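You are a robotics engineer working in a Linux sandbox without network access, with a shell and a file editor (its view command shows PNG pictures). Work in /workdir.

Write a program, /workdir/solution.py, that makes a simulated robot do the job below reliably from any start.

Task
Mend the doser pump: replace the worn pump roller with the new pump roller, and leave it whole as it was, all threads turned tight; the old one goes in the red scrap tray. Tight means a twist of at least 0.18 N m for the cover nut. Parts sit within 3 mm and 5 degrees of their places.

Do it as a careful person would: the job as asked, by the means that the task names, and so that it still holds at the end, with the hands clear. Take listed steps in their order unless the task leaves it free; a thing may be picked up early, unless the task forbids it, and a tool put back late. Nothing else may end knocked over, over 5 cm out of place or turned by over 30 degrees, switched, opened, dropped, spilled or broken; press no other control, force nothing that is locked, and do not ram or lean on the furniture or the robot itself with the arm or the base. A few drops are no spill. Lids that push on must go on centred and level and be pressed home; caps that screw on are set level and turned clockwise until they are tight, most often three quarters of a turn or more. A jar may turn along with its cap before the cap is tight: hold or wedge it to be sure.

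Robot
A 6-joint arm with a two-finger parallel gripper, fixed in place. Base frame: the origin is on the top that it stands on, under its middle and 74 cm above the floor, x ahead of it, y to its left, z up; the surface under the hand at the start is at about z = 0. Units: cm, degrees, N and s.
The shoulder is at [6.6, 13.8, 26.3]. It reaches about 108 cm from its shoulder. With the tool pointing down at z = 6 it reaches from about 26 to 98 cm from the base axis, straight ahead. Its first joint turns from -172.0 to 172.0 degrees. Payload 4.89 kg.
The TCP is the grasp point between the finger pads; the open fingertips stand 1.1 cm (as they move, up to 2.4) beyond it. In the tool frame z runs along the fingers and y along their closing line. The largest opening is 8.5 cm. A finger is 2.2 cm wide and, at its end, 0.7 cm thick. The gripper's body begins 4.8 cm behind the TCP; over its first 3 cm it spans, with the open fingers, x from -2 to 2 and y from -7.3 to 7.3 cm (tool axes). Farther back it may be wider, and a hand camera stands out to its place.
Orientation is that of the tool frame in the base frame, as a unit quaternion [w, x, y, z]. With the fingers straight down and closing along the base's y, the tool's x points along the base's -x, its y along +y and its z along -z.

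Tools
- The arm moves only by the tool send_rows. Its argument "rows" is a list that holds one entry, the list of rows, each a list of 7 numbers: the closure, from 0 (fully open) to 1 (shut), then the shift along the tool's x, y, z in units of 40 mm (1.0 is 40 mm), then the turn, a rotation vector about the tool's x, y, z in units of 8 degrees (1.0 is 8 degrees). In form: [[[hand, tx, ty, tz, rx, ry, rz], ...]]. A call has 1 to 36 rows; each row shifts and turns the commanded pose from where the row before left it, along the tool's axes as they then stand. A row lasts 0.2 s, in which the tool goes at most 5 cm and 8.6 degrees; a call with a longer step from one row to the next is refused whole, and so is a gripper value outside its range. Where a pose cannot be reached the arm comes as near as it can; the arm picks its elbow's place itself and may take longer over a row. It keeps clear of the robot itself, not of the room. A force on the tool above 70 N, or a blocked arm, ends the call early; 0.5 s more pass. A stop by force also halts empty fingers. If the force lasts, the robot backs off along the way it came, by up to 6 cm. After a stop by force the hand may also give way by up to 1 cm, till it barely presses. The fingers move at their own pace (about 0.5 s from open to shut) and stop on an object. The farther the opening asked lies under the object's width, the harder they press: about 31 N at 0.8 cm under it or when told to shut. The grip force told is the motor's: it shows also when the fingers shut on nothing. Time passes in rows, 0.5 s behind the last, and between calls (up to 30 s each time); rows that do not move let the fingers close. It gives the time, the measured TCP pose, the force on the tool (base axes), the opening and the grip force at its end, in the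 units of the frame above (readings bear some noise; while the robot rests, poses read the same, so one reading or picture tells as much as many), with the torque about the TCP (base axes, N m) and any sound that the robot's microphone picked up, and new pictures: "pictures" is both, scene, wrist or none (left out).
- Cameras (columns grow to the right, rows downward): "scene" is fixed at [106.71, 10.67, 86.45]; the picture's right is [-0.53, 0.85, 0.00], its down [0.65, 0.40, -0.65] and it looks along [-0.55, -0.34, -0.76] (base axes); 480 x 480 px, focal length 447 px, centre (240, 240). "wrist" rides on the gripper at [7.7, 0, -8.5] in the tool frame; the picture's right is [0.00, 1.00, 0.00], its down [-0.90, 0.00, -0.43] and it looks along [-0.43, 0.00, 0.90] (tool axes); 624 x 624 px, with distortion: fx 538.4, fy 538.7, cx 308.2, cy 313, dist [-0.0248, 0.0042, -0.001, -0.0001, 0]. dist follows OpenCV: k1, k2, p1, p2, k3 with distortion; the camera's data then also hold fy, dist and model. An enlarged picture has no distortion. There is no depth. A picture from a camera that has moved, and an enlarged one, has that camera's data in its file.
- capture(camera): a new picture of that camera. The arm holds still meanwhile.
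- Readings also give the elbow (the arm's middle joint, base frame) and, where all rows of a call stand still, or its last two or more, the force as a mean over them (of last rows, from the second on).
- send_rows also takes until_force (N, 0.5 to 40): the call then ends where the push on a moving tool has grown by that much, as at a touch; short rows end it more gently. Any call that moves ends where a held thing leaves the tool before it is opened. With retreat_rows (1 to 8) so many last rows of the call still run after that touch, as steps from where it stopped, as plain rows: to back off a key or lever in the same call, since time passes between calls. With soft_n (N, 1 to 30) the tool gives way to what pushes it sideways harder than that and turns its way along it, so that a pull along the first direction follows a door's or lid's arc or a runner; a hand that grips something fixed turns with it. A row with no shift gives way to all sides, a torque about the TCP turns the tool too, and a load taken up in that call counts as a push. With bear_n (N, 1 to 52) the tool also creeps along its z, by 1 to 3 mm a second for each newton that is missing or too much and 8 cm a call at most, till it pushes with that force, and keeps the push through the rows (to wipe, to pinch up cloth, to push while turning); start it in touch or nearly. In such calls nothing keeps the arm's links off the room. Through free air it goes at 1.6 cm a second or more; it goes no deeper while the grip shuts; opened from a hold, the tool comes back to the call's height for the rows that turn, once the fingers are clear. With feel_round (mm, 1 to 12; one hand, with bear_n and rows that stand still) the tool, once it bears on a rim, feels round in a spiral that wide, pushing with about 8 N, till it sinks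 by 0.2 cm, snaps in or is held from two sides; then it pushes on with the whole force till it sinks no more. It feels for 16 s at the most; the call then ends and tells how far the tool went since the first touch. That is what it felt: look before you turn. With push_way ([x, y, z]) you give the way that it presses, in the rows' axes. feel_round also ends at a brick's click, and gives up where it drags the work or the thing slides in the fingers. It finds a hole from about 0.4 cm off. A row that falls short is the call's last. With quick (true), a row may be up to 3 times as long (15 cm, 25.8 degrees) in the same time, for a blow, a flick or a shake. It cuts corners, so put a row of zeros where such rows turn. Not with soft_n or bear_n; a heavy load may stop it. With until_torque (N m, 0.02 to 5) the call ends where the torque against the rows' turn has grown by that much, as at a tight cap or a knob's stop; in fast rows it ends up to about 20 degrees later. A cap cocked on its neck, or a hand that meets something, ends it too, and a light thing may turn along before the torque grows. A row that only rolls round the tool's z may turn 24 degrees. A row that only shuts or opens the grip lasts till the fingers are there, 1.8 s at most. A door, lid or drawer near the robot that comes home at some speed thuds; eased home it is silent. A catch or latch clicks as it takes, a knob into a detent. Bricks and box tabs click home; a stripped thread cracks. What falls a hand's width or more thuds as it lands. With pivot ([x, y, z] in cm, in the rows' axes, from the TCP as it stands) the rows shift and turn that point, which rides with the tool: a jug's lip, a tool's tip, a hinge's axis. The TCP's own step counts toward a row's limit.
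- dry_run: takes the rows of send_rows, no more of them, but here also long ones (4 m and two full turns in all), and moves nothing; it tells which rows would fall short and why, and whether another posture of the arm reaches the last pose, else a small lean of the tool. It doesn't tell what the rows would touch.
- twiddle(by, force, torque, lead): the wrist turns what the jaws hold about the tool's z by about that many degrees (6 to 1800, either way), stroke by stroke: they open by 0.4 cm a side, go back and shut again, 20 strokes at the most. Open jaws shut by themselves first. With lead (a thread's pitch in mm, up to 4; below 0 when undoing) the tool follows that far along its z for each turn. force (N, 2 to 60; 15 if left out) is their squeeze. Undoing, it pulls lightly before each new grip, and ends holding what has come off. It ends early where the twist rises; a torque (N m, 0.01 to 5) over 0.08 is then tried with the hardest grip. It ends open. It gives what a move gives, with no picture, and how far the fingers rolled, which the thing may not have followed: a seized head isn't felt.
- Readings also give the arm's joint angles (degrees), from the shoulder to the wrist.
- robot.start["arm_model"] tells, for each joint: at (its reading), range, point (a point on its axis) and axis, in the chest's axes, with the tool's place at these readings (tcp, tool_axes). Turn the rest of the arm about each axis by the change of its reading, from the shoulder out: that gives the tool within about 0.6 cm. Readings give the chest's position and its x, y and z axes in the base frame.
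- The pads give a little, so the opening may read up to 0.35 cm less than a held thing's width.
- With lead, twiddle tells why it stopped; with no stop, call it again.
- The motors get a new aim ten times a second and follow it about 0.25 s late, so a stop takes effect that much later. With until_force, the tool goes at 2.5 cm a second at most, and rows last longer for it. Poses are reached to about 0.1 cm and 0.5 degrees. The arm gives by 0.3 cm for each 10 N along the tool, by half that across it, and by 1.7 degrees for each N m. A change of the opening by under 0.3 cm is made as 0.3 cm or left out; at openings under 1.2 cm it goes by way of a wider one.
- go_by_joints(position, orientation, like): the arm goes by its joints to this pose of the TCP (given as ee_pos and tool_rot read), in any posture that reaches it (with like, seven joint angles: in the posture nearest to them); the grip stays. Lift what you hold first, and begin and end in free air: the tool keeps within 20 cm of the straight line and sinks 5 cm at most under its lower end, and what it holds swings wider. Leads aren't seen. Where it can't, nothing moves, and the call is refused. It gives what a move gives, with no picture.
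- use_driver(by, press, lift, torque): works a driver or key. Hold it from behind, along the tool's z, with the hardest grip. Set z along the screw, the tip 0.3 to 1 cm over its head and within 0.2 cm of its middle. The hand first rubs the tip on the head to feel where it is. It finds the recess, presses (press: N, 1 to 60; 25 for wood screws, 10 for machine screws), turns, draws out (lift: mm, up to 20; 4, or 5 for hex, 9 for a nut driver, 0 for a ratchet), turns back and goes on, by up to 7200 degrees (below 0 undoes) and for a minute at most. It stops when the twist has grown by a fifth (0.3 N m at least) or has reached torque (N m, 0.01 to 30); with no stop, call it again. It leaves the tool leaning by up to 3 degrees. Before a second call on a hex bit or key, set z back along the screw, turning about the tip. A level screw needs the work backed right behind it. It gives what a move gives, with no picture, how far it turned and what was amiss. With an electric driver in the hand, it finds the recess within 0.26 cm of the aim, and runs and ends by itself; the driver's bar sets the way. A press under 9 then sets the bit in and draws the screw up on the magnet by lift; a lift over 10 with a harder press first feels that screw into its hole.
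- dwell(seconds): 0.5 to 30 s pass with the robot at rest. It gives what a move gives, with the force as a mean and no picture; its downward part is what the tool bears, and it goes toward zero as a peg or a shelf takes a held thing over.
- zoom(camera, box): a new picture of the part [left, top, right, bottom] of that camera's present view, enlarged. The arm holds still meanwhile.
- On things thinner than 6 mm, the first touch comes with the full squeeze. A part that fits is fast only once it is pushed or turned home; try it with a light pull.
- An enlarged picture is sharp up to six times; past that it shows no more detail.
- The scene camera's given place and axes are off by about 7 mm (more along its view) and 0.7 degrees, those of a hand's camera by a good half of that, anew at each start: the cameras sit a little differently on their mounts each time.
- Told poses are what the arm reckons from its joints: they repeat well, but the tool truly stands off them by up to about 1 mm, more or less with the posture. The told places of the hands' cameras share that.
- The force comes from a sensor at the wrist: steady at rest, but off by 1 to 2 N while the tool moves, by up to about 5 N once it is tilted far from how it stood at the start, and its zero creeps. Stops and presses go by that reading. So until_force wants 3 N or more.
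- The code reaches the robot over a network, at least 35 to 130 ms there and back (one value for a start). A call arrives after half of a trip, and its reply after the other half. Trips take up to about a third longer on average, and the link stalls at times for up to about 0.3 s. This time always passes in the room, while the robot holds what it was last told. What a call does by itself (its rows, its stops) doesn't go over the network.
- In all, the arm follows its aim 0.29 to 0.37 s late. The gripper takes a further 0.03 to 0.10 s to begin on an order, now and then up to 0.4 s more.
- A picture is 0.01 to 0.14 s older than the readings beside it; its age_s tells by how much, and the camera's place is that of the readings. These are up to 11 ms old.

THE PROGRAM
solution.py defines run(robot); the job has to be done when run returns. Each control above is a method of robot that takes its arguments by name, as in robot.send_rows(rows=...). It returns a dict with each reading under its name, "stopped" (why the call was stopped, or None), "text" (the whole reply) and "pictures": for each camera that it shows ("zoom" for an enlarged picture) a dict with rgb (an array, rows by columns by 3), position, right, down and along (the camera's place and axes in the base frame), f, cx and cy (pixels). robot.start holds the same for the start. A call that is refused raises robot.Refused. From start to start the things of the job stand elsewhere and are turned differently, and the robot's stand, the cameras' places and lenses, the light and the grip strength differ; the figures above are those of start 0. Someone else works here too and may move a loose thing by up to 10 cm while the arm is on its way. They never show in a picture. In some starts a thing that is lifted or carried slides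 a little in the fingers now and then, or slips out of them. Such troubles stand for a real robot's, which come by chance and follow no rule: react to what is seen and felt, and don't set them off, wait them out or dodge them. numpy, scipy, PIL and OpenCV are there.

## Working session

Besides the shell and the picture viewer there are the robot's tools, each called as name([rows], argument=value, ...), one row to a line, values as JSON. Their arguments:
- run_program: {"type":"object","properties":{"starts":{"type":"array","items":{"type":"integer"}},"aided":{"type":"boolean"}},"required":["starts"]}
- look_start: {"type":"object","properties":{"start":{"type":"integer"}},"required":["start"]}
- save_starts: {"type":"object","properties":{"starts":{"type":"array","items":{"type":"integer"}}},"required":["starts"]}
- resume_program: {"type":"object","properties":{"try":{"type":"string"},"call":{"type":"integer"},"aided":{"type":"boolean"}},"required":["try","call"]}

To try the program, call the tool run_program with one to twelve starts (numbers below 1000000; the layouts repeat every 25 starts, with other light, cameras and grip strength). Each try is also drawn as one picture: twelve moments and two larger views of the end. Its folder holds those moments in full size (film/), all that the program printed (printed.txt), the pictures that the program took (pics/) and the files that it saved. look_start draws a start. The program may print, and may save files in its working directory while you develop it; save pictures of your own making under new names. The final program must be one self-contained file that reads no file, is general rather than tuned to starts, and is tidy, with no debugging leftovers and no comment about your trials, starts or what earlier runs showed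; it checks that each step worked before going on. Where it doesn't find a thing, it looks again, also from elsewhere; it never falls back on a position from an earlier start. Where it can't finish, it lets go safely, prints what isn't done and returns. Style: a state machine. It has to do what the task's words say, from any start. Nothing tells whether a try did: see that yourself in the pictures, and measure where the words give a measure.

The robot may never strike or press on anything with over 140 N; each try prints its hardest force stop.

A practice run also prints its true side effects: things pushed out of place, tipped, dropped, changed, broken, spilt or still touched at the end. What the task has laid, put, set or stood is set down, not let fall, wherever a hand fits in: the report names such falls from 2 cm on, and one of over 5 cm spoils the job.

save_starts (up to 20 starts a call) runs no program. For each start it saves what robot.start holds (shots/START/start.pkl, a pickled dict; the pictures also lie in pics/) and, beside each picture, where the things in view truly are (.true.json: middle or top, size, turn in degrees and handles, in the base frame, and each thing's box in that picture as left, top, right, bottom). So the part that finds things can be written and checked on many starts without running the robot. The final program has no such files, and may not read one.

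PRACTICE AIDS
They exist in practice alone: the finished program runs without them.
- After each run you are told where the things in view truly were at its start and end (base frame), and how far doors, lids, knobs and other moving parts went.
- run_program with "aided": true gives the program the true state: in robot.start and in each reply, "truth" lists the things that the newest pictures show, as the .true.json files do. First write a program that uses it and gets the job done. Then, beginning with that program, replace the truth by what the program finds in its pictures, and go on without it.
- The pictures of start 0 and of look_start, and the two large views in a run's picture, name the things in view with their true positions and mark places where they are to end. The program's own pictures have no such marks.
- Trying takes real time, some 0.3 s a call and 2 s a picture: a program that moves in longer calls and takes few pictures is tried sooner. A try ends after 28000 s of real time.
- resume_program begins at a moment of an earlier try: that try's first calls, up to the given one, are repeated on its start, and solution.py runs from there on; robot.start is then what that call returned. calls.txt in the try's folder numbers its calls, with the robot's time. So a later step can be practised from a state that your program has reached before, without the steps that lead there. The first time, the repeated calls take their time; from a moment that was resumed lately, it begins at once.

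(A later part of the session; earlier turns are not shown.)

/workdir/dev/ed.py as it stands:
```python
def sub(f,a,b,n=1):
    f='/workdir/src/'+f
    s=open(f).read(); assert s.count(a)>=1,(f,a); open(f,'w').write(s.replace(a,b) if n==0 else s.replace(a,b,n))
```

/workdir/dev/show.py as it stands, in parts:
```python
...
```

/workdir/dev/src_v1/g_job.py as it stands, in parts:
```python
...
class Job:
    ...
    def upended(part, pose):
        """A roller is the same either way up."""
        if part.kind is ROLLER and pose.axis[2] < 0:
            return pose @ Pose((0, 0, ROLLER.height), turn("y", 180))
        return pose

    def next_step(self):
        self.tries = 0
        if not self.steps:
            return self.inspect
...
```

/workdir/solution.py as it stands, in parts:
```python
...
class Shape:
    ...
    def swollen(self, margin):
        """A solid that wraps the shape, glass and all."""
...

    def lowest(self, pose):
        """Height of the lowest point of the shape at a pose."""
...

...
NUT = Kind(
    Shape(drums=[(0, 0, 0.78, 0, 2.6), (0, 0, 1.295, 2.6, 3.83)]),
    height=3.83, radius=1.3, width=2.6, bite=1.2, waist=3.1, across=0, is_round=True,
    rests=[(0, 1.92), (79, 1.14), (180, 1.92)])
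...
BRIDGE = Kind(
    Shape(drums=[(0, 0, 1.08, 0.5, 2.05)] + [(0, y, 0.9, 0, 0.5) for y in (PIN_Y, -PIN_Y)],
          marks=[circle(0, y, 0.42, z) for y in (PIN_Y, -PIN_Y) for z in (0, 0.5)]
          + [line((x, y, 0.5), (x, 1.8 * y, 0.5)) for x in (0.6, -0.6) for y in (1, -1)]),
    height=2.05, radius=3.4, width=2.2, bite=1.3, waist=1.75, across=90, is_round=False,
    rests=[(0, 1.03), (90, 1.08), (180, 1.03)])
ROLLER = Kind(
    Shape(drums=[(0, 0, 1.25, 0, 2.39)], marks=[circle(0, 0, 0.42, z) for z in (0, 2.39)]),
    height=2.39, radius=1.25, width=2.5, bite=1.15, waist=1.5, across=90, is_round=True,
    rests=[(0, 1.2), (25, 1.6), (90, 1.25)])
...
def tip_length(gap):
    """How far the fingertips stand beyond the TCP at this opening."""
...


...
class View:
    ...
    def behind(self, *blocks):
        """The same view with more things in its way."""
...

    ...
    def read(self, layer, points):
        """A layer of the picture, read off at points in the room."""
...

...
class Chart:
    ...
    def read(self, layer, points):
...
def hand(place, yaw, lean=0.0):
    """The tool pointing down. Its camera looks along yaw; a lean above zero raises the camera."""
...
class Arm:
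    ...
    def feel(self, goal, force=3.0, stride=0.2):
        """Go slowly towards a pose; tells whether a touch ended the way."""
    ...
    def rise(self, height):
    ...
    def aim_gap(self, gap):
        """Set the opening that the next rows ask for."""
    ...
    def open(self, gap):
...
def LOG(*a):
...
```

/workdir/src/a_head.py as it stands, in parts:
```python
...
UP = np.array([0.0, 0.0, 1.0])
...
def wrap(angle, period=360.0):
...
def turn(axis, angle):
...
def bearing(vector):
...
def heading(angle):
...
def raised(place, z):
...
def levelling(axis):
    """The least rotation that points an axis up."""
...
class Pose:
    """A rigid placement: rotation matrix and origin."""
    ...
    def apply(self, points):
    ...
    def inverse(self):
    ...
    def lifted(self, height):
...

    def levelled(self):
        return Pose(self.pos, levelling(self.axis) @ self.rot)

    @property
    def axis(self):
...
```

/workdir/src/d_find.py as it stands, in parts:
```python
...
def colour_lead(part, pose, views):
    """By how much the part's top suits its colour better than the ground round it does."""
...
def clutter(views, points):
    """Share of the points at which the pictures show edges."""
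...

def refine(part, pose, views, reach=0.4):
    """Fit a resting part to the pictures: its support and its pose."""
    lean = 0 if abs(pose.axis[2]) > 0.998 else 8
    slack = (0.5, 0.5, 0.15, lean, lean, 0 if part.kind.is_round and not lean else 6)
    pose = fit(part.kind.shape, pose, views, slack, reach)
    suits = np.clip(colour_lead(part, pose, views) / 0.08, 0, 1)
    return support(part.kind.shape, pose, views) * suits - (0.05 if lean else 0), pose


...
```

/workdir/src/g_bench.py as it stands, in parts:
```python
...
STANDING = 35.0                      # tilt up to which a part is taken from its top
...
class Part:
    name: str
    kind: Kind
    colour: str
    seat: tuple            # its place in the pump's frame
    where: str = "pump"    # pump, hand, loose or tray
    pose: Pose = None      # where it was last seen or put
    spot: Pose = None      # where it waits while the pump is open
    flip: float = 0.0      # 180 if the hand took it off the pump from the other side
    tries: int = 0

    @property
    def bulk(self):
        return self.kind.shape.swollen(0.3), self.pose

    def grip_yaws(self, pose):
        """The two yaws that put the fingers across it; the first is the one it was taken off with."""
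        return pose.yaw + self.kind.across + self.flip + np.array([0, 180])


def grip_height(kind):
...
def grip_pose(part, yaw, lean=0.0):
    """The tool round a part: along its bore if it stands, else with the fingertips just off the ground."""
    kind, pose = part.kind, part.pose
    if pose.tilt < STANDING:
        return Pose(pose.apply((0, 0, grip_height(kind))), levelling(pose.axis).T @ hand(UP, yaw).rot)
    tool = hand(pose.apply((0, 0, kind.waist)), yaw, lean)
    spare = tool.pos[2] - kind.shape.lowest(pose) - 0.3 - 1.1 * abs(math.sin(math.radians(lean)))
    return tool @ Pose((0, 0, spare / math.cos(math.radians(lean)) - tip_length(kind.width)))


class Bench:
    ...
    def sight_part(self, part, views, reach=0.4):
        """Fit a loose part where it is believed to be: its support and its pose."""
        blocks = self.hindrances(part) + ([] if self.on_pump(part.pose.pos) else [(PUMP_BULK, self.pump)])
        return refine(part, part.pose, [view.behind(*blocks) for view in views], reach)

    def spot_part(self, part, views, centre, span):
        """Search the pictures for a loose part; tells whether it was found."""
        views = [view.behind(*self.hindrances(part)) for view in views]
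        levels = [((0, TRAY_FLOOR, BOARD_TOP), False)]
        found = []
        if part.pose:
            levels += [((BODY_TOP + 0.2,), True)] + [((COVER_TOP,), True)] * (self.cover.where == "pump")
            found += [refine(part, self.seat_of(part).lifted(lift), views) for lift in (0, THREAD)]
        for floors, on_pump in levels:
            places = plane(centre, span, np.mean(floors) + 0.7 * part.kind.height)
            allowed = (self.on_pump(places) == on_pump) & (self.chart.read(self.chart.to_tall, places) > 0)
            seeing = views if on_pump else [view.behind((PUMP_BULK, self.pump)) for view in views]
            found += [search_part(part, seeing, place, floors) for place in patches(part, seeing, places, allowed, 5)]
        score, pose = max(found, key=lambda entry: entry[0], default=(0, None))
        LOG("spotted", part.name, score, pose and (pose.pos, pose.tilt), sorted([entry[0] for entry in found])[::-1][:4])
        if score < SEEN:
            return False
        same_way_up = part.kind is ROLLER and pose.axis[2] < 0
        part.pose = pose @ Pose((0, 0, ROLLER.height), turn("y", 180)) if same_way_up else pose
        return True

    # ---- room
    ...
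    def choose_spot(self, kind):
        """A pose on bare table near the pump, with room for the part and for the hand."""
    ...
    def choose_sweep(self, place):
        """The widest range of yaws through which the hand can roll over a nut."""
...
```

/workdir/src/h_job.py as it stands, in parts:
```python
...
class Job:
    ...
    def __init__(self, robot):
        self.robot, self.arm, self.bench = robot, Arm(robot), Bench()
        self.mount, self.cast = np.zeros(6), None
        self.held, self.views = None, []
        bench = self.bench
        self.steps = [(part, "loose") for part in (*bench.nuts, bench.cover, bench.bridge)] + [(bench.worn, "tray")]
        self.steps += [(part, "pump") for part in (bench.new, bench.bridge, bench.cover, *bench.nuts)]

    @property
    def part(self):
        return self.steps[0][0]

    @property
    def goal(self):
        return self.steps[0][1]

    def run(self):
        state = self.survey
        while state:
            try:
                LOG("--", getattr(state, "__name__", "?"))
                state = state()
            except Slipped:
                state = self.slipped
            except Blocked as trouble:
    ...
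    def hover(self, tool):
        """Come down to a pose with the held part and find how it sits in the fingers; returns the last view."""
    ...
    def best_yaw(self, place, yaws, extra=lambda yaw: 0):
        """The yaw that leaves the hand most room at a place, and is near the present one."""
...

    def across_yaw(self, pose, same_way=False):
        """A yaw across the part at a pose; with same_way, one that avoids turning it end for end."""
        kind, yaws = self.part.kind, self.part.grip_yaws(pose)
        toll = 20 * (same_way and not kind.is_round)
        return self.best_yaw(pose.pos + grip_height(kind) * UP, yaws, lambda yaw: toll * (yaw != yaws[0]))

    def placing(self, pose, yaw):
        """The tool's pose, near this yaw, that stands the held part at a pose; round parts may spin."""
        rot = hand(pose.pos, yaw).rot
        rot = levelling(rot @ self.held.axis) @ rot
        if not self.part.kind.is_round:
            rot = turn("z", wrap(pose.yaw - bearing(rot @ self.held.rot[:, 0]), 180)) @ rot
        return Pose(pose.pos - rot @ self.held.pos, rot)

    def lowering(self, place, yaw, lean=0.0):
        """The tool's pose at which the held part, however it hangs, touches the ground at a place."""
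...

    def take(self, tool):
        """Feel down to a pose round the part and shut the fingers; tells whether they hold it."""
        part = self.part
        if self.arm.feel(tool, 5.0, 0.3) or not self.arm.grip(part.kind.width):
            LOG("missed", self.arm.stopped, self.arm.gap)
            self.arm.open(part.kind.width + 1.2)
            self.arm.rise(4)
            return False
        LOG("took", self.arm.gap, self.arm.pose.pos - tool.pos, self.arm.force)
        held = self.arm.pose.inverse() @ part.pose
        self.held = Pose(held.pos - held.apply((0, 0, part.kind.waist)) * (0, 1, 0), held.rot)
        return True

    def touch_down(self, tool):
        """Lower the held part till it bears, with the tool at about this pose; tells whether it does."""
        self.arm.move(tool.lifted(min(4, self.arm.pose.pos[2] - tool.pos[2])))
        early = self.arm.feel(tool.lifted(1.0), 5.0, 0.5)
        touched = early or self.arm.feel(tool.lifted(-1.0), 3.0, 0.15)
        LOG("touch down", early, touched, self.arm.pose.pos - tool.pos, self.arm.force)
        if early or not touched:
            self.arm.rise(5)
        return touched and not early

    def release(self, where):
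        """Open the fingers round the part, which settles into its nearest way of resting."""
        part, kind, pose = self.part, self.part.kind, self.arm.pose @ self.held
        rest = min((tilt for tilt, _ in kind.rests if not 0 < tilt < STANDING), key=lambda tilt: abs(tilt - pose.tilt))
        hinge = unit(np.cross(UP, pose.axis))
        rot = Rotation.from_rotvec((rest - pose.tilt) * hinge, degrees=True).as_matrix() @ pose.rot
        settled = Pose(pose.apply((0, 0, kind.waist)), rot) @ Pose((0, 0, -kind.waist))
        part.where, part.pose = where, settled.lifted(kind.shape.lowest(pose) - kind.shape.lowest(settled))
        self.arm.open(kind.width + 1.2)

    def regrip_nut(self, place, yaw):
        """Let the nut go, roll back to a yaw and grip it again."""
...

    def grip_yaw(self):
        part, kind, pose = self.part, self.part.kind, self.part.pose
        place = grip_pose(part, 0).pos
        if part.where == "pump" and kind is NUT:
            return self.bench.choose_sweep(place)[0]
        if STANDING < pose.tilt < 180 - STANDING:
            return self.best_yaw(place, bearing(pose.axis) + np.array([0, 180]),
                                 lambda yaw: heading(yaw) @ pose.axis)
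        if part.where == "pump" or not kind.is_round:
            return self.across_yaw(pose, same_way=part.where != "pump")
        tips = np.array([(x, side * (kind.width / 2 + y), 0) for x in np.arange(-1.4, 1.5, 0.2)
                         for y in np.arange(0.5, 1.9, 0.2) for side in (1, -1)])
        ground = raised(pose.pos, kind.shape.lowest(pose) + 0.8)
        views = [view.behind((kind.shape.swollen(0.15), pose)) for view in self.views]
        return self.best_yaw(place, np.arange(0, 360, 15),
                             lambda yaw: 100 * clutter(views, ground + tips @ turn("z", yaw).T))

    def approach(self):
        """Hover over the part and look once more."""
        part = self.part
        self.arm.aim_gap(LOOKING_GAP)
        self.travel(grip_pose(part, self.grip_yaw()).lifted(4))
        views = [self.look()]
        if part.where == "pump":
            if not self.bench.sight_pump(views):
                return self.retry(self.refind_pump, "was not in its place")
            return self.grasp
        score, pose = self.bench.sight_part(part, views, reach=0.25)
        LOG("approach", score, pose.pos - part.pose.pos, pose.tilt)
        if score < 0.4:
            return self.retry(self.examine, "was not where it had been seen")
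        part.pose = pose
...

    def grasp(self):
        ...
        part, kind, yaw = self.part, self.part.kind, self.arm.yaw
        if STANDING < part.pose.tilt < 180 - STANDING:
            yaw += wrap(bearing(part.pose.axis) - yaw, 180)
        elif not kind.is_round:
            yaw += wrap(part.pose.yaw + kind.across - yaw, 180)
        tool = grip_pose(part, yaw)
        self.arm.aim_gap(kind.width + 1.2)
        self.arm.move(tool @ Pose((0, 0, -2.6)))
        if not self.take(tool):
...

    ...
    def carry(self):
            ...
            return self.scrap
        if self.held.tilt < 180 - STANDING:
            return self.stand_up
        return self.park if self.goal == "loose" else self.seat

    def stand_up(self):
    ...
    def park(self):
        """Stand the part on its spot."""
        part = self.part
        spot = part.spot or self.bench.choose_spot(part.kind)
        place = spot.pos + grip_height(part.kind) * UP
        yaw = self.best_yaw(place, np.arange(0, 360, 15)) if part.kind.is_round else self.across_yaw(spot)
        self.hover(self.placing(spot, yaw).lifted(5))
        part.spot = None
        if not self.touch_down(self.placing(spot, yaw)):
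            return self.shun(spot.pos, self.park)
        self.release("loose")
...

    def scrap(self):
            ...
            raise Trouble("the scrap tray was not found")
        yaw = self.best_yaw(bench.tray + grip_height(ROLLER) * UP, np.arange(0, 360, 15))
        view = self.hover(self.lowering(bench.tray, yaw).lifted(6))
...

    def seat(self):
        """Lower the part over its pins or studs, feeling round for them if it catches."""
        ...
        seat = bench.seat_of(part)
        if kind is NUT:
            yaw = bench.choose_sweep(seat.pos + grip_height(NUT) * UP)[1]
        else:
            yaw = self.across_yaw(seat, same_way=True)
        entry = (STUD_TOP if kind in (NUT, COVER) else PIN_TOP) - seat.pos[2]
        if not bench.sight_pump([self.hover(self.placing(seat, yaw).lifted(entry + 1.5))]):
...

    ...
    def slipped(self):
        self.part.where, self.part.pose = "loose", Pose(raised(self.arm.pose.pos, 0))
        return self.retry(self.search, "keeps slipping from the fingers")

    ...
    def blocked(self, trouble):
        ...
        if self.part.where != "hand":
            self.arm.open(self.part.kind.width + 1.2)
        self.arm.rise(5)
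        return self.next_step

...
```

```bash
cd /workdir && for s in 1 2 3 5 7 8; do echo "== $s"; grep -E " held | off |touch down| seat " runs/012_start$s/trace.txt | cut -c1-110 | awk '{printf "%s;", $0; if (NR%2==0) print ""}' | tr -s ' ' ; done | head -90
```

```text
== 1
 67 off 2399.58 [-0.01 0.12 5.59]; 72 held [0.86 0.75 0.84] [-0.04 0.06 0.04] [0.05 0.06 -0.00];
 75 touch down False True [0.01 -0.03 0.01] [0.00 -0.40 0.10]; 124 off 2399.61 [0.07 0.07 5.62];
 129 held [0.84 0.75 0.51] [0.17 0.02 0.02] [-0.06 0.52 0.00]; 132 touch down False True [0.03 -0.04 -0.04] [0.30 0.30 -0.20];
 146 held [0.69 0.69 0.34] [-0.00 -0.08 -0.04] [0.11 -0.45 0.05]; 149 touch down False True [-0.01 0.00 0.03] [0.60 -0.20 -0.70];
 163 held [0.84 0.84 0.69] [-0.08 -0.08 0.03] [-0.18 -0.32 -0.02]; 166 touch down False True [-0.00 0.01 -0.04] [0.60 -0.10 0.30];
 190 held [0.78 0.77 0.78] [0.11 -0.04 0.05] [-0.09 -0.85 -0.00]; 193 touch down False True [0.05 -0.07 -0.09] [0.30 0.10 0.40];
 211 held [0.73 0.74 0.73] [-0.02 -0.04 -0.02] [-0.06 0.24 0.00]; 213 seat -0.02 [0.04 -0.06 -0.02] [0.10 0.20 0.30];
 231 held [0.75 0.75 0.64] [-0.02 0.06 0.01] [0.03 -0.41 -0.15]; 233 seat -0.02 [-0.01 -0.02 -0.02] [-0.10 -0.50 0.50];
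 251 held [0.66 0.66 0.42] [-0.00 0.07 -0.02] [-0.07 -0.39 0.30]; 253 seat 0.09 [-0.03 -0.05 0.09] [0.60 -0.40 0.00];
 271 held [0.71 0.71 0.59] [0.14 -0.00 0.18] [0.10 1.70 -0.00]; 273 seat -0.14 [-0.01 0.07 0.46] [0.10 -0.20 -0.10];
 334 held [0.75 0.58 0.73] [-0.04 0.07 0.01] [-0.06 0.24 0.00]; 336 seat 0.06 [-0.02 0.01 0.66] [-0.50 -1.00 -1.20];
== 2
 67 off 2399.46 [-0.15 -0.04 5.57]; 72 held [0.85 0.86 0.87] [-0.15 -0.07 0.04] [-0.33 -0.24 -0.00];
 75 touch down False True [-0.04 -0.07 0.02] [0.30 0.50 0.80]; 124 off 2399.75 [-0.04 -0.07 5.63];
 129 held [0.91 0.90 0.65] [-0.11 -0.14 0.08] [-0.44 0.62 0.00]; 132 touch down False True [0.02 0.02 -0.03] [-0.10 1.20 0.80];
 146 held [0.64 0.65 0.37] [-0.04 -0.06 -0.02] [0.12 -0.17 0.21]; 149 touch down False True [0.03 -0.03 0.00] [0.30 1.30 1.00];
 163 held [0.73 0.73 0.65] [-0.06 0.08 0.07] [0.00 -0.19 0.05]; 166 touch down False True [0.01 0.03 -0.10] [-0.40 1.10 0.70];
 190 held [0.71 0.70 0.83] [0.13 -0.03 -0.20] [-0.03 -7.76 0.00]; 193 touch down False True [0.02 -0.03 0.04] [0.30 1.20 -0.40];
 211 held [0.70 0.70 0.68] [-0.05 -0.11 0.08] [-0.13 1.02 0.00]; 213 seat -0.11 [0.03 0.08 -0.11] [0.20 0.90 0.50];
== 3
 67 off 2399.78 [-0.14 0.01 5.60]; 72 held [0.86 0.87 0.73] [0.06 -0.08 0.03] [-0.04 0.21 -0.00];
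 75 touch down False True [0.02 -0.02 0.01] [0.20 -0.10 0.30]; 124 off 2400.43 [-0.18 0.03 5.58];
 129 held [0.86 0.87 0.88] [-0.00 -0.07 0.12] [-0.17 0.98 0.00]; 132 touch down False True [0.01 -0.02 -0.05] [0.40 -0.10 0.60];
 146 held [0.61 0.61 0.40] [0.08 0.08 -0.09] [0.02 -0.10 0.00]; 149 touch down False True [-0.00 -0.03 0.12] [0.30 0.50 0.50];
 163 held [0.75 0.75 0.72] [-0.06 -0.03 0.04] [0.01 -0.32 -0.19]; 166 touch down False True [-0.02 0.01 -0.05] [0.80 -0.10 0.50];
 190 held [0.68 0.66 0.65] [-0.17 -0.07 0.05] [-0.11 -0.90 -0.00]; 193 touch down False True [0.01 0.02 -0.09] [0.10 -0.40 0.50];
 211 held [0.69 0.62 0.62] [-0.12 -0.02 0.09] [-0.03 1.08 0.00]; 213 seat -0.11 [0.12 0.02 -0.11] [0.30 -0.20 0.20];
 231 held [0.71 0.63 0.64] [0.01 -0.05 -0.01] [0.00 -0.17 0.01]; 233 seat -0.03 [-0.01 0.01 -0.03] [0.30 -0.30 0.20];
 272 held [0.62 0.62 0.48] [-0.14 -0.04 -0.07] [0.30 -0.15 0.18]; 274 seat 0.06 [0.05 0.02 0.06] [-0.10 -0.30 -0.50];
 293 held [0.73 0.59 0.73] [-0.01 -0.07 0.06] [-0.30 0.75 0.00]; 295 seat -0.04 [-0.06 0.00 0.56] [-0.50 0.10 0.40];
 356 held [0.89 0.80 0.56] [0.07 -0.03 0.02] [-0.10 0.26 0.00]; 358 seat 0.62 [-0.00 0.03 1.22] [-0.20 -0.60 0.20];
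 359 felt -0.02 [-0.07 0.06 0.58] stopped in row 3: it sank and bears again, or is held from two sides; the co;== 5
 67 off 2399.03 [-0.16 0.05 5.60]; 72 held [0.79 0.75 0.78] [0.12 -0.06 0.02] [-0.00 0.09 -0.00];
 75 touch down False True [0.00 0.02 -0.02] [0.00 -0.10 0.50]; 124 off 2400.31 [-0.08 0.04 5.63];
 129 held [0.87 0.80 0.44] [-0.07 -0.09 0.06] [-0.20 0.24 0.00]; 132 touch down False True [0.01 -0.08 -0.02] [0.50 -0.30 0.40];
 146 held [0.61 0.61 0.48] [0.06 -0.04 -0.05] [0.16 -0.26 0.08]; 149 touch down False True [0.06 0.02 0.08] [0.20 0.20 0.10];
 163 held [0.73 0.73 0.65] [0.03 -0.02 0.08] [0.07 -0.24 -0.33]; 166 touch down False True [0.05 -0.02 -0.07] [0.20 -0.10 1.00];
 190 held [0.76 0.74 0.72] [-0.02 -0.09 0.10] [-0.15 -0.80 -0.00]; 193 touch down False True [0.03 -0.02 -0.11] [0.20 -0.60 0.20];
 211 held [0.77 0.74 0.71] [-0.00 -0.06 0.07] [-0.11 -0.62 -0.00]; 213 seat -0.05 [-0.04 0.02 -0.05] [0.30 0.80 0.40];
 231 held [0.70 0.71 0.72] [-0.12 -0.09 -0.01] [-0.03 -0.45 -0.14]; 233 seat -0.04 [-0.00 0.02 -0.04] [0.30 0.30 1.00];
 252 held [0.60 0.59 0.37] [-0.11 -0.09 -0.08] [0.11 -0.27 -0.25]; 254 seat 0.05 [0.03 -0.06 0.05] [0.20 -0.30 0.70];
 273 held [0.90 0.90 0.70] [-0.04 -0.04 0.01] [-0.04 0.54 0.00]; 275 seat -0.04 [-0.07 0.04 0.56] [0.00 0.20 0.70];
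 336 held [0.77 0.72 0.76] [0.03 -0.07 0.07] [-0.14 0.57 0.00]; 338 seat -0.05 [0.01 0.08 0.55] [0.40 -0.10 0.60];
== 7
 67 off 2400.02 [-0.13 -0.05 5.62]; 72 held [0.75 0.74 0.54] [-0.12 -0.07 0.07] [-0.25 0.10 -0.00];
 75 touch down False True [-0.02 0.07 -0.07] [0.50 0.00 0.60]; 124 off 2399.91 [-0.08 0.05 5.58];
 129 held [0.82 0.84 0.83] [0.02 -0.05 0.09] [-0.25 -0.15 -0.00]; 132 touch down False True [0.05 -0.00 -0.02] [0.60 -0.30 0.50];
 146 held [0.69 0.69 0.35] [-0.01 -0.11 -0.07] [0.22 -0.64 0.20]; 149 touch down False True [0.01 0.03 0.11] [0.60 -0.20 -0.20];
 163 held [0.71 0.71 0.56] [-0.04 -0.07 0.07] [-0.04 -0.58 0.02]; 166 touch down False True [0.03 -0.01 -0.08] [0.70 -0.50 0.30];
 190 held [0.65 0.67 0.67] [-0.15 -0.06 0.09] [-0.10 -0.05 -0.00]; 193 touch down False True [-0.02 0.02 -0.11] [0.60 -0.60 0.10];
 211 held [0.66 0.52 0.51] [-0.02 0.07 0.11] [0.14 1.45 -0.00]; 213 seat -0.08 [0.04 -0.12 -0.08] [0.70 0.30 -0.30];
 231 held [0.67 0.66 0.57] [-0.07 -0.07 0.04] [-0.06 -0.22 -0.03]; 233 seat -0.10 [-0.00 0.03 -0.10] [0.60 0.10 -0.40];
 251 held [0.68 0.44 0.42] [0.02 -0.10 -0.07] [0.22 -0.25 -0.01]; 253 seat 0.11 [0.03 -0.04 0.11] [0.50 0.00 0.10];
 271 held [0.64 0.64 0.60] [0.00 -0.06 -0.01] [-0.15 0.42 0.00]; 273 seat 0.64 [0.01 -0.01 1.24] [0.80 0.10 0.10];
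 274 felt -0.06 [-0.07 -0.04 0.54] stopped in row 3: it sank and bears again, or is held from two sides; the c; 335 held [0.84 0.83 0.66] [0.09 -0.06 0.04] [-0.18 0.20 0.00];
 337 seat 0.54 [-0.00 0.04 1.14] [0.20 0.70 -0.60]; 338 felt -0.09 [-0.02 0.06 0.51] stopped in row 3: it sank and bears again, or is held from two sides; the co;
== 8
 67 off 2399.59 [0.02 -0.09 5.57]; 72 held [0.86 0.72 0.86] [-0.07 0.05 0.07] [0.03 -0.10 0.00];
 75 touch down False True [0.03 -0.01 -0.01] [0.00 -0.20 -0.10]; 159 off 2250.43 [-0.14 0.05 5.59];
 164 held [0.89 0.86 0.82] [-0.11 0.03 0.05] [0.13 -0.11 0.00]; 167 touch down False True [-0.01 -0.01 -0.01] [-0.60 0.00 0.80];
 222 held [0.77 0.77 0.65] [0.01 0.03 -0.05] [-0.03 -0.26 -0.09]; 225 touch down False True [0.00 -0.02 0.06] [-0.70 1.10 -0.40];
 239 held [0.78 0.65 0.46] [-0.10 0.04 0.05] [0.05 -0.45 -6.25]; 242 touch down False True [0.02 -0.08 -0.10] [-0.40 0.10 -0.20];
 266 held [0.81 0.81 0.82] [-0.09 0.05 0.05] [0.18 -0.51 0.00]; 269 touch down False True [0.05 0.08 -0.06] [-0.30 0.10 1.20];
 288 touch down False True [0.01 -0.07 -0.17] [-1.00 0.50 0.20]; 296 touch down False True [0.03 0.03 0.07] [0.30 -0.20 -0.60];
 349 held [0.71 0.69 0.64] [-0.14 -0.04 0.12] [-0.01 0.48 0.00]; 351 seat -0.09 [-0.08 -0.05 -0.09] [0.10 -0.30 0.50];
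 369 held [0.75 0.76 0.66] [0.03 0.05 0.06] [-0.03 -0.48 0.26]; 371 seat -0.05 [0.09 -0.03 -0.05] [-0.20 1.00 0.90];
 389 held [0.69 0.69 0.62] [-0.01 0.04 -0.03] [-0.02 -0.53 0.16]; 391 seat 0.11 [0.02 0.02 0.11] [-1.30 0.60 -0.10];
 410 held [0.82 0.87 0.62] [-0.09 0.01 -0.01] [0.10 -0.09 -0.00]; 412 seat -0.03 [-0.02 0.05 0.57] [-1.10 -0.30 0.70];
 473 held [0.87 0.88 0.77] [-0.09 0.00 0.04] [0.03 0.23 -0.00]; 475 seat -0.06 [-0.04 0.10 0.54] [0.20 0.90 -2.30];
```

```bash
cd /workdir && awk '$1>=274 && $1<=312' runs/012_start8/trace.txt | grep -v -- '--' | cut -c1-130; python dev/show.py 012_start8 275 306 'pump roller' | cut -c1-250 | sed -e 's/stopped in.*aske//' -e 's/pump roller\[4[78][^t]*t0//' | grep -v capture | cut -c1-170;  python dev/show.py 012_start2 190 190 'worn pump roller' ;  python dev/show.py 012_start8 233 239 'rotor bridge' | sed -e 's/F.*gap/gap/' | cut -c1-200; python dev/show.py 012_start8 275 306 >/dev/null
```

```text
 277 examine 0.64 [0.01 -0.02 -0.04] 87.79
 279 approach 0.73 [0.04 -0.05 -0.04] 90.25
 282 took 2.28 [0.04 0.00 -0.02] [-0.40 0.30 0.60]
 283 sites [[17.06 [46.58 -43.37 0.00] 315] [17.95 [42.58 -41.37 0.00] 330]]
 288 touch down False True [0.01 -0.07 -0.17] [-1.00 0.50 0.20]
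 292 took 2.33 [0.06 0.03 0.02] [-1.30 2.10 2.80]
 296 touch down False True [0.03 0.03 0.07] [0.30 -0.20 -0.60]
 299 retry new roller could not be stood up
 303 examine 0.81 [0.06 -0.05 -0.03] 0.00
 305 approach 0.08 [-0.02 -0.01 -0.03] 0.00
 305 retry new roller was not where it had been seen
 309 examine 0.87 [-0.01 0.03 -0.02] 0.00
 311 approach 0.17 [-0.03 -0.05 0.04] 0.00
 311 retry new roller was not where it had been seen
276 send_rows 9  t=560.6 [43.99, 6.23, 21.07] yaw -86 F[-0.3, 0.5, -0.5] M[-0.06, -0.03, 0.01] gap 6.48 pump roller[43.2, 6.9, 1.2]y50.0t90 
278 send_rows 15  t=564.6 [42.93, 7.29, 6.67] yaw -40 F[-0.2, 0.4, 0.3] M[-0.07, -0.03, 0.03] gap 6.48 pump roller[43.2, 6.9, 1.2]y50.0t90 
280 send_rows 3  t=566.1 [42.99, 7.17, 5.17] yaw -40 F[0.2, 0.1, 0.5] M[-0.03, 0.03, 0.01] gap 3.67 pump roller[43.2, 6.9, 1.2]y50.0t90 
281 send_rows 10 {'until_force': 5.0} t=568.9 [43.01, 7.17, 2.55] yaw -40 F[-0.1, 0.3, 0.4] M[-0.04, 0.0, 0.01] gap 3.67 pump roller[43.2, 6.9, 1.2]y50.0t90 
282 send_rows 2  t=570.2 [43.01, 7.17, 2.55] yaw -40 F[-0.4, 0.3, 0.6] M[-0.03, -0.06, 0.01] gap 2.28 pump roller[43.3, 7.0, 1.2]y50.0t90 
283 send_rows 9 {'until_force': 40.0} t=572.7 [42.99, 7.16, 6.14] yaw -40 F[-0.9, 0.5, -0.6] M[-0.07, -0.1, -0.01] gap 2.28 pump roller[43.2, 7.0, 4.7]y50.0t90 
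284 dry_run 11  pump roller[43.2, 7.0, 4.7]y50.0t90 
285 send_rows 31  t=580.0 [46.6, -43.37, 6.77] yaw -45 F[-0.5, 1.7, 1.0] M[-0.25, -0.08, 0.02] gap 2.28 pump roller[46.8, -43.6, 5.5]y46.0t92 
286 send_rows 3  t=581.3 [46.59, -43.36, 6.67] yaw -45 F[-1.1, 0.6, 0.2] M[-0.09, -0.18, 0.02] gap 2.28 pump roller[46.8, -43.6, 5.4]y46.0t92 
287 send_rows 8 {'until_force': 5.0} t=583.6 [46.61, -43.41, 3.68] yaw -45 F[-1.0, 0.5, 0.7] M[-0.08, -0.15, 0.0] gap 2.28 pump roller[46.8, -43.6, 2.4]y46.0t92 
288 send_rows 15 {'until_force': 3.0} t=586.4 [46.61, -43.46, 2.47] yaw -45 F[-1.0, 0.5, 0.2] M[-0.09, -0.16, 0.02] gap 2.28 stopped in row 11: the force on the tool chan
289 send_rows 2  t=587.7 [46.61, -43.47, 2.47] yaw -45 F[-0.9, 0.4, -0.1] M[-0.06, -0.12, 0.02] gap 3.67 pump roller[46.8, -43.6, 1.2]y45.0t90 
290 send_rows 9  t=590.2 [45.72, -42.62, 3.2] yaw -45 F[-0.9, 1.0, 2.0] M[0.01, 0.0, 0.02] gap 3.67 pump roller[46.8, -43.6, 1.2]y45.0t90 
291 send_rows 3 {'until_force': 5.0} t=591.6 [45.84, -42.6, 2.72] yaw -45 F[-1.3, 2.0, 2.0] M[-0.12, -0.04, -0.02] gap 3.67 pump roller[46.8, -43.6, 1.2]y45.0t90 
292 send_rows 2  t=592.9 [45.84, -42.6, 2.72] yaw -45 F[-1.3, 2.1, 2.8] M[-0.08, -0.02, -0.01] gap 2.33 pump roller[46.9, -43.6, 1.2]y45.0t90 
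293 send_rows 18  t=597.2 [47.74, -44.52, 4.65] yaw -45 F[-0.7, -0.7, -2.4] M[0.22, 0.1, -0.11] gap 2.33 pump roller[46.7, -43.4, 3.2]y68.0t180 
294 send_rows 3  t=598.5 [47.74, -44.53, 4.63] yaw -45 F[-0.3, -0.3, -2.1] M[0.15, 0.12, -0.04] gap 2.33 pump roller[46.7, -43.4, 3.2]y67.0t180 
295 send_rows 3 {'until_force': 5.0} t=599.9 [47.73, -44.51, 3.61] yaw -45 F[-0.4, 0.2, -2.2] M[0.12, 0.14, -0.01] gap 2.33 pump roller[46.7, -43.4, 2.1]y67.0t180 
296 send_rows 15 {'until_force': 3.0} t=602.3 [47.76, -44.5, 2.7] yaw -45 F[0.3, -0.2, -0.6] M[0.14, 0.17, 0.03] gap 2.33 pump roller[46.7, -43.4, 1.2]y67.0t180 pump roll
297 send_rows 2  t=603.7 [47.76, -44.49, 2.7] yaw -45 F[0.5, -0.6, -1.7] M[0.15, 0.18, 0.02] gap 3.72 
298 send_rows 5  t=605.4 [47.65, -44.57, 7.68] yaw -45 F[-0.6, -0.6, -2.7] M[0.24, 0.17, -0.12] gap 3.72 
299 send_rows 9  t=607.9 [47.74, -44.54, 9.73] yaw -45 F[-0.6, 0.9, 0.1] M[-0.12, -0.07, -0.02] gap 3.72 
300 send_rows 16  t=611.9 [46.56, -43.4, 20.95] yaw 15 F[0.2, 0.2, -0.2] M[-0.02, 0.01, 0.0] gap 6.53 
302 send_rows 9  t=614.5 [46.55, -43.4, 20.92] yaw -135 F[0.3, 0.2, 0.3] M[-0.01, 0.05, 0.01] gap 6.53 
304 send_rows 11  t=617.8 [46.69, -43.43, 7.69] yaw -120 F[-0.2, 0.1, 0.1] M[-0.01, -0.04, 0.02] gap 6.53 
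306 send_rows 11  t=620.9 [46.65, -43.31, 21.03] yaw -135 F[-0.7, 0.2, -0.1] M[-0.03, -0.1, 0.01] gap 6.53 
190 capture  {'camera': 'wrist'} worn pump roller[30.9, -21.1, 7.6]y-90.0t0
233 send_rows 10 {'until_force': 5.0} t=486.7 [45.54, -10.3, 11.72] yaw 7 gap 3.41 rotor bridge[45.5, -10.4, 9.7]y-83.0t0
234 send_rows 2  t=488.1 [45.54, -10.3, 11.73] yaw 7 gap 2.21 rotor bridge[45.5, -10.3, 9.7]y-83.0t0
235 send_rows 9 {'until_force': 40.0} t=490.6 [45.53, -10.31, 15.34] yaw 7 gap 2.21 rotor bridge[45.5, -10.3, 13.3]y-83.0t0
236 send_rows 17  t=494.7 [62.62, -15.31, 12.14] yaw 70 gap 2.16 rotor bridge[62.6, -15.3, 10.1]y-13.0t0
237 capture  {'camera': 'wrist'} rotor bridge[62.6, -15.3, 10.1]y-13.0t0
238 send_rows 8  t=497.1 [62.59, -15.34, 8.13] yaw 70 gap 2.16 rotor bridge[62.6, -15.4, 6.1]y-13.0t0
239 capture  {'camera': 'wrist'} rotor bridge[62.6, -15.4, 6.1]y-13.0t0
```

View /workdir/m.png

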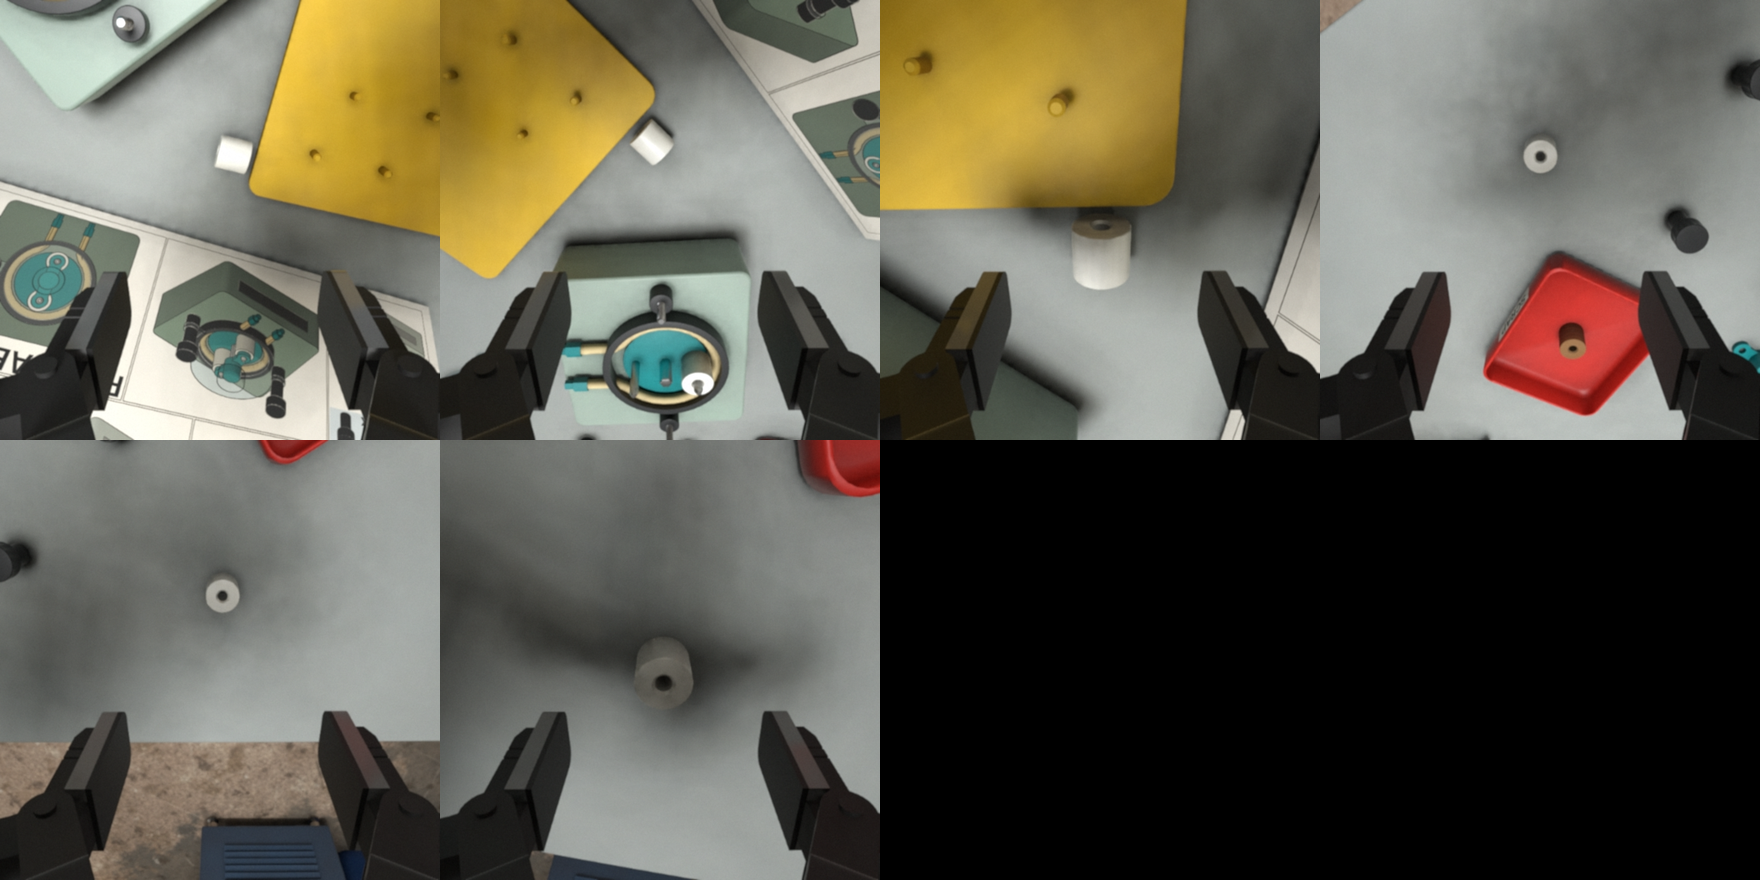

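```bash
cd /workdir && python - <<'EOF'
exec(open('/workdir/dev/ed.py').read())
J='h_job.py'; B='g_bench.py'; D='d_find.py'
# colour gate only when searching
sub(D,'''def refine(part, pose, views, reach=0.4):
    """Fit a resting part to the pictures: its support and its pose."""''','''def refine(part, pose, views, reach=0.4, by_colour=True):
    """Fit a resting part to the pictures: its support and its pose. Colours mislead in the hand's shadow."""''')
sub(D,"suits = np.clip(colour_lead(part, pose, views) / 0.08, 0, 1)","suits = np.clip(colour_lead(part, pose, views) / 0.08, 0, 1) if by_colour else 1")
sub(B,"return refine(part, part.pose, [view.behind(*blocks) for view in views], reach)","return refine(part, part.pose, [view.behind(*blocks) for view in views], reach, by_colour=False)")
# orientation kept on a re-find
sub(B,'''        same_way_up = part.kind is ROLLER and pose.axis[2] < 0
        part.pose = pose @ Pose((0, 0, ROLLER.height), turn("y", 180)) if same_way_up else pose
        return True
''','''        if part.kind is ROLLER and pose.axis[2] < 0:
            pose = pose @ Pose((0, 0, ROLLER.height), turn("y", 180))
        if part.pose and pose.rot[:, 0] @ part.pose.rot[:, 0] < 0:
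            pose = pose @ Pose(rot=turn("z", 180))
        part.pose = pose
        return True
''')
sub(J,'''self.part.where, self.part.pose = "loose", Pose(raised(self.arm.pose.pos, 0))''','''self.part.where, self.part.pose = "loose", Pose(raised(self.arm.pose.pos, 0), self.part.pose.rot)''')
# grips
sub(B,'''    flip: float = 0.0      # 180 if the hand took it off the pump from the other side
    tries: int = 0
''','''    flip: float = 0.0      # 180 if the hand took it off the pump from the other side
    tries: int = 0
    balked: tuple = ()     # yaws at which the hand met something on its way down to it
''')
sub(B,'''    def grip_yaws(self, pose):
        """The two yaws that put the fingers across it; the first is the one it was taken off with."""
        return pose.yaw + self.kind.across + self.flip + np.array([0, 180])
''','''    @property
    def lies(self):
        return STANDING < self.pose.tilt < 180 - STANDING

    def grip(self, yaw):
        """Where along its bore the fingers meet it at this yaw, and its width there."""
        by_its_ends = abs(heading(yaw + 90) @ self.pose.axis) > 0.7
        return (self.kind.height / 2, self.kind.height) if by_its_ends else (self.kind.waist, self.kind.width)
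''')
sub(B,'''    tool = hand(pose.apply((0, 0, kind.waist)), yaw, lean)
''','''    along, width = part.grip(yaw)
    tool = hand(pose.apply((0, 0, along)), yaw, lean)
''')
sub(B,"spare / math.cos(math.radians(lean)) - tip_length(kind.width)","spare / math.cos(math.radians(lean)) - tip_length(width)")
s=open('/workdir/src/'+J).read()
a=s.index('    def across_yaw('); b=s.index('    def placing(')
s=s[:a]+'''    def placing_yaw(self, pose, toll=0.0):
        """The yaw at which to stand the held part at a pose; turning it end for end costs the toll."""
        place = pose.pos + grip_height(self.part.kind) * UP
        if self.part.kind.is_round:
            return self.best_yaw(place, np.arange(0, 360, 15))
        same_way = self.arm.yaw + pose.yaw - (self.arm.pose @ self.held).yaw
        return self.best_yaw(place, (same_way, same_way + 180), lambda yaw: toll * (yaw != same_way))

'''+s[b:]
a=s.index('    def take('); b=s.index('    def touch_down(')
s=s[:a]+'''    def take(self, tool):
        """Feel down to a pose round the part and shut the fingers; tells whether they hold it."""
        part, arm = self.part, self.arm
        along, width = part.grip(arm.yaw)
        if arm.feel(tool, 5.0, 0.3) or not arm.grip(width):
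            LOG("missed", arm.stopped and "stopped", arm.pose.pos - tool.pos, arm.gap)
            part.balked += (arm.yaw,)
            arm.open(width + 1.2)
            arm.rise(4)
            return False
        LOG("took", arm.gap, arm.pose.pos - tool.pos, arm.force)
        held = arm.pose.inverse() @ part.pose
        self.held, part.balked = Pose(held.pos - held.apply((0, 0, along)) * (0, 1, 0), held.rot), ()
        return True

'''+s[b:]
a=s.index('    def grip_yaw('); b=s.index('    def approach(')
s=s[:a]+'''    def grip_yaw(self):
        """The yaw at which to take the part: square on where there is room, else as it suits."""
        part, kind, pose = self.part, self.part.kind, self.part.pose
        place, square = grip_pose(part, 0).pos, pose.yaw + kind.across + part.flip
        if part.where == "pump":
            return self.bench.choose_sweep(place)[0] if kind is NUT else self.best_yaw(place, (square, square + 180))
        if part.lies:
            tolls = {bearing(pose.axis) + angle: toll for angle, toll in ((180, 0), (0, 2), (90, 8), (270, 8))}
        else:
            tolls = {square + angle: 5 * (angle > 0 and not kind.is_round) for angle in range(0, 360, 15)}
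        views = [view.behind((kind.shape.swollen(0.15), pose)) for view in self.views]
        pads = np.array([(x, y, 0) for x in np.arange(-1.4, 1.5, 0.2) for y in np.arange(0.5, 1.9, 0.2)])

        def cost(yaw):
            along, width = part.grip(yaw)
            ground = raised(pose.apply((0, 0, along)), kind.shape.lowest(pose) + 0.8)
            tips = np.vstack([(pads + (0, width / 2, 0)) @ turn("z", yaw + side).T for side in (0, 180)])
            balks = sum(abs(wrap(yaw - other, 180)) < 25 for other in part.balked)
            return tolls[yaw] + 15 * balks + (60 * clutter(views, ground + tips) if kind.is_round else 0)
        return self.best_yaw(place, tolls, cost)

'''+s[b:]
open('/workdir/src/'+J,'w').write(s)
sub(J,'''        if STANDING < part.pose.tilt < 180 - STANDING:
            yaw += wrap(bearing(part.pose.axis) - yaw, 180)
        elif not kind.is_round:
            yaw += wrap(part.pose.yaw + kind.across - yaw, 180)
        tool = grip_pose(part, yaw)
        self.arm.aim_gap(kind.width + 1.2)
''','''        if part.lies:
            yaw += wrap(bearing(part.pose.axis) - yaw, 90)
        tool = grip_pose(part, yaw)
        self.arm.aim_gap(part.grip(yaw)[1] + 1.2)
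''')
sub(J,'''        self.arm.open(kind.width + 1.2)

    def regrip''','''        self.arm.open(self.arm.gap + 1.2)

    def regrip''')
sub(J,'''        if self.held.tilt < 180 - STANDING:
            return self.stand_up
        return self.park if self.goal == "loose" else self.seat
''','''        if self.held.tilt < 180 - STANDING and abs(self.held.axis[1]) < 0.7:
            return self.stand_up
        if self.goal == "loose":
            return self.park
        lengthwise = self.part.kind is BRIDGE and abs(self.held.rot[1, 0]) < 0.7
        return self.set_aside if lengthwise or self.held.tilt < 180 - STANDING else self.seat
''')
sub(J,'''        """Stand the part on its spot."""
        part = self.part
        spot = part.spot or self.bench.choose_spot(part.kind)
        place = spot.pos + grip_height(part.kind) * UP
        yaw = self.best_yaw(place, np.arange(0, 360, 15)) if part.kind.is_round else self.across_yaw(spot)
        self.hover(self.placing(spot, yaw).lifted(5))
        part.spot = None
        if not self.touch_down(self.placing(spot, yaw)):
''','''        """Set the part down on its spot, upright unless it is held lying."""
        part = self.part
        spot, part.spot = part.spot or self.bench.choose_spot(part.kind), None
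        yaw = self.placing_yaw(spot)
        self.hover(self.lowering(spot.pos, yaw).lifted(5))
        upright = self.held.tilt > 180 - STANDING
        if not self.touch_down(self.placing(spot, yaw) if upright else self.lowering(spot.pos, yaw)):
''')
sub(J,"yaw = self.best_yaw(bench.tray + grip_height(ROLLER) * UP, np.arange(0, 360, 15))","yaw = self.placing_yaw(Pose(bench.tray))")
sub(J,'''        if kind is NUT:
            yaw = bench.choose_sweep(seat.pos + grip_height(NUT) * UP)[1]
        else:
            yaw = self.across_yaw(seat, same_way=True)
''','''        place = seat.pos + grip_height(kind) * UP
        if kind is NUT:
            yaw = bench.choose_sweep(place)[1]
        elif kind is ROLLER:
            yaw = self.best_yaw(place, seat.yaw + kind.across + np.array([0, 180]))
        else:
            yaw = self.placing_yaw(seat, toll=20)
''')
sub(J,"self.arm.open(self.part.kind.width + 1.2)\n        self.arm.rise(5)","self.arm.open(max(self.arm.gap, self.part.kind.width + 1.2))\n        self.arm.rise(5)")
sub('a_head.py','''    def levelled(self):
        return Pose(self.pos, levelling(self.axis) @ self.rot)

''','')
EOF
dev/build.sh; grep -n "across_yaw\|grip_yaws" solution.py
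```

```text
1581 solution.py
```

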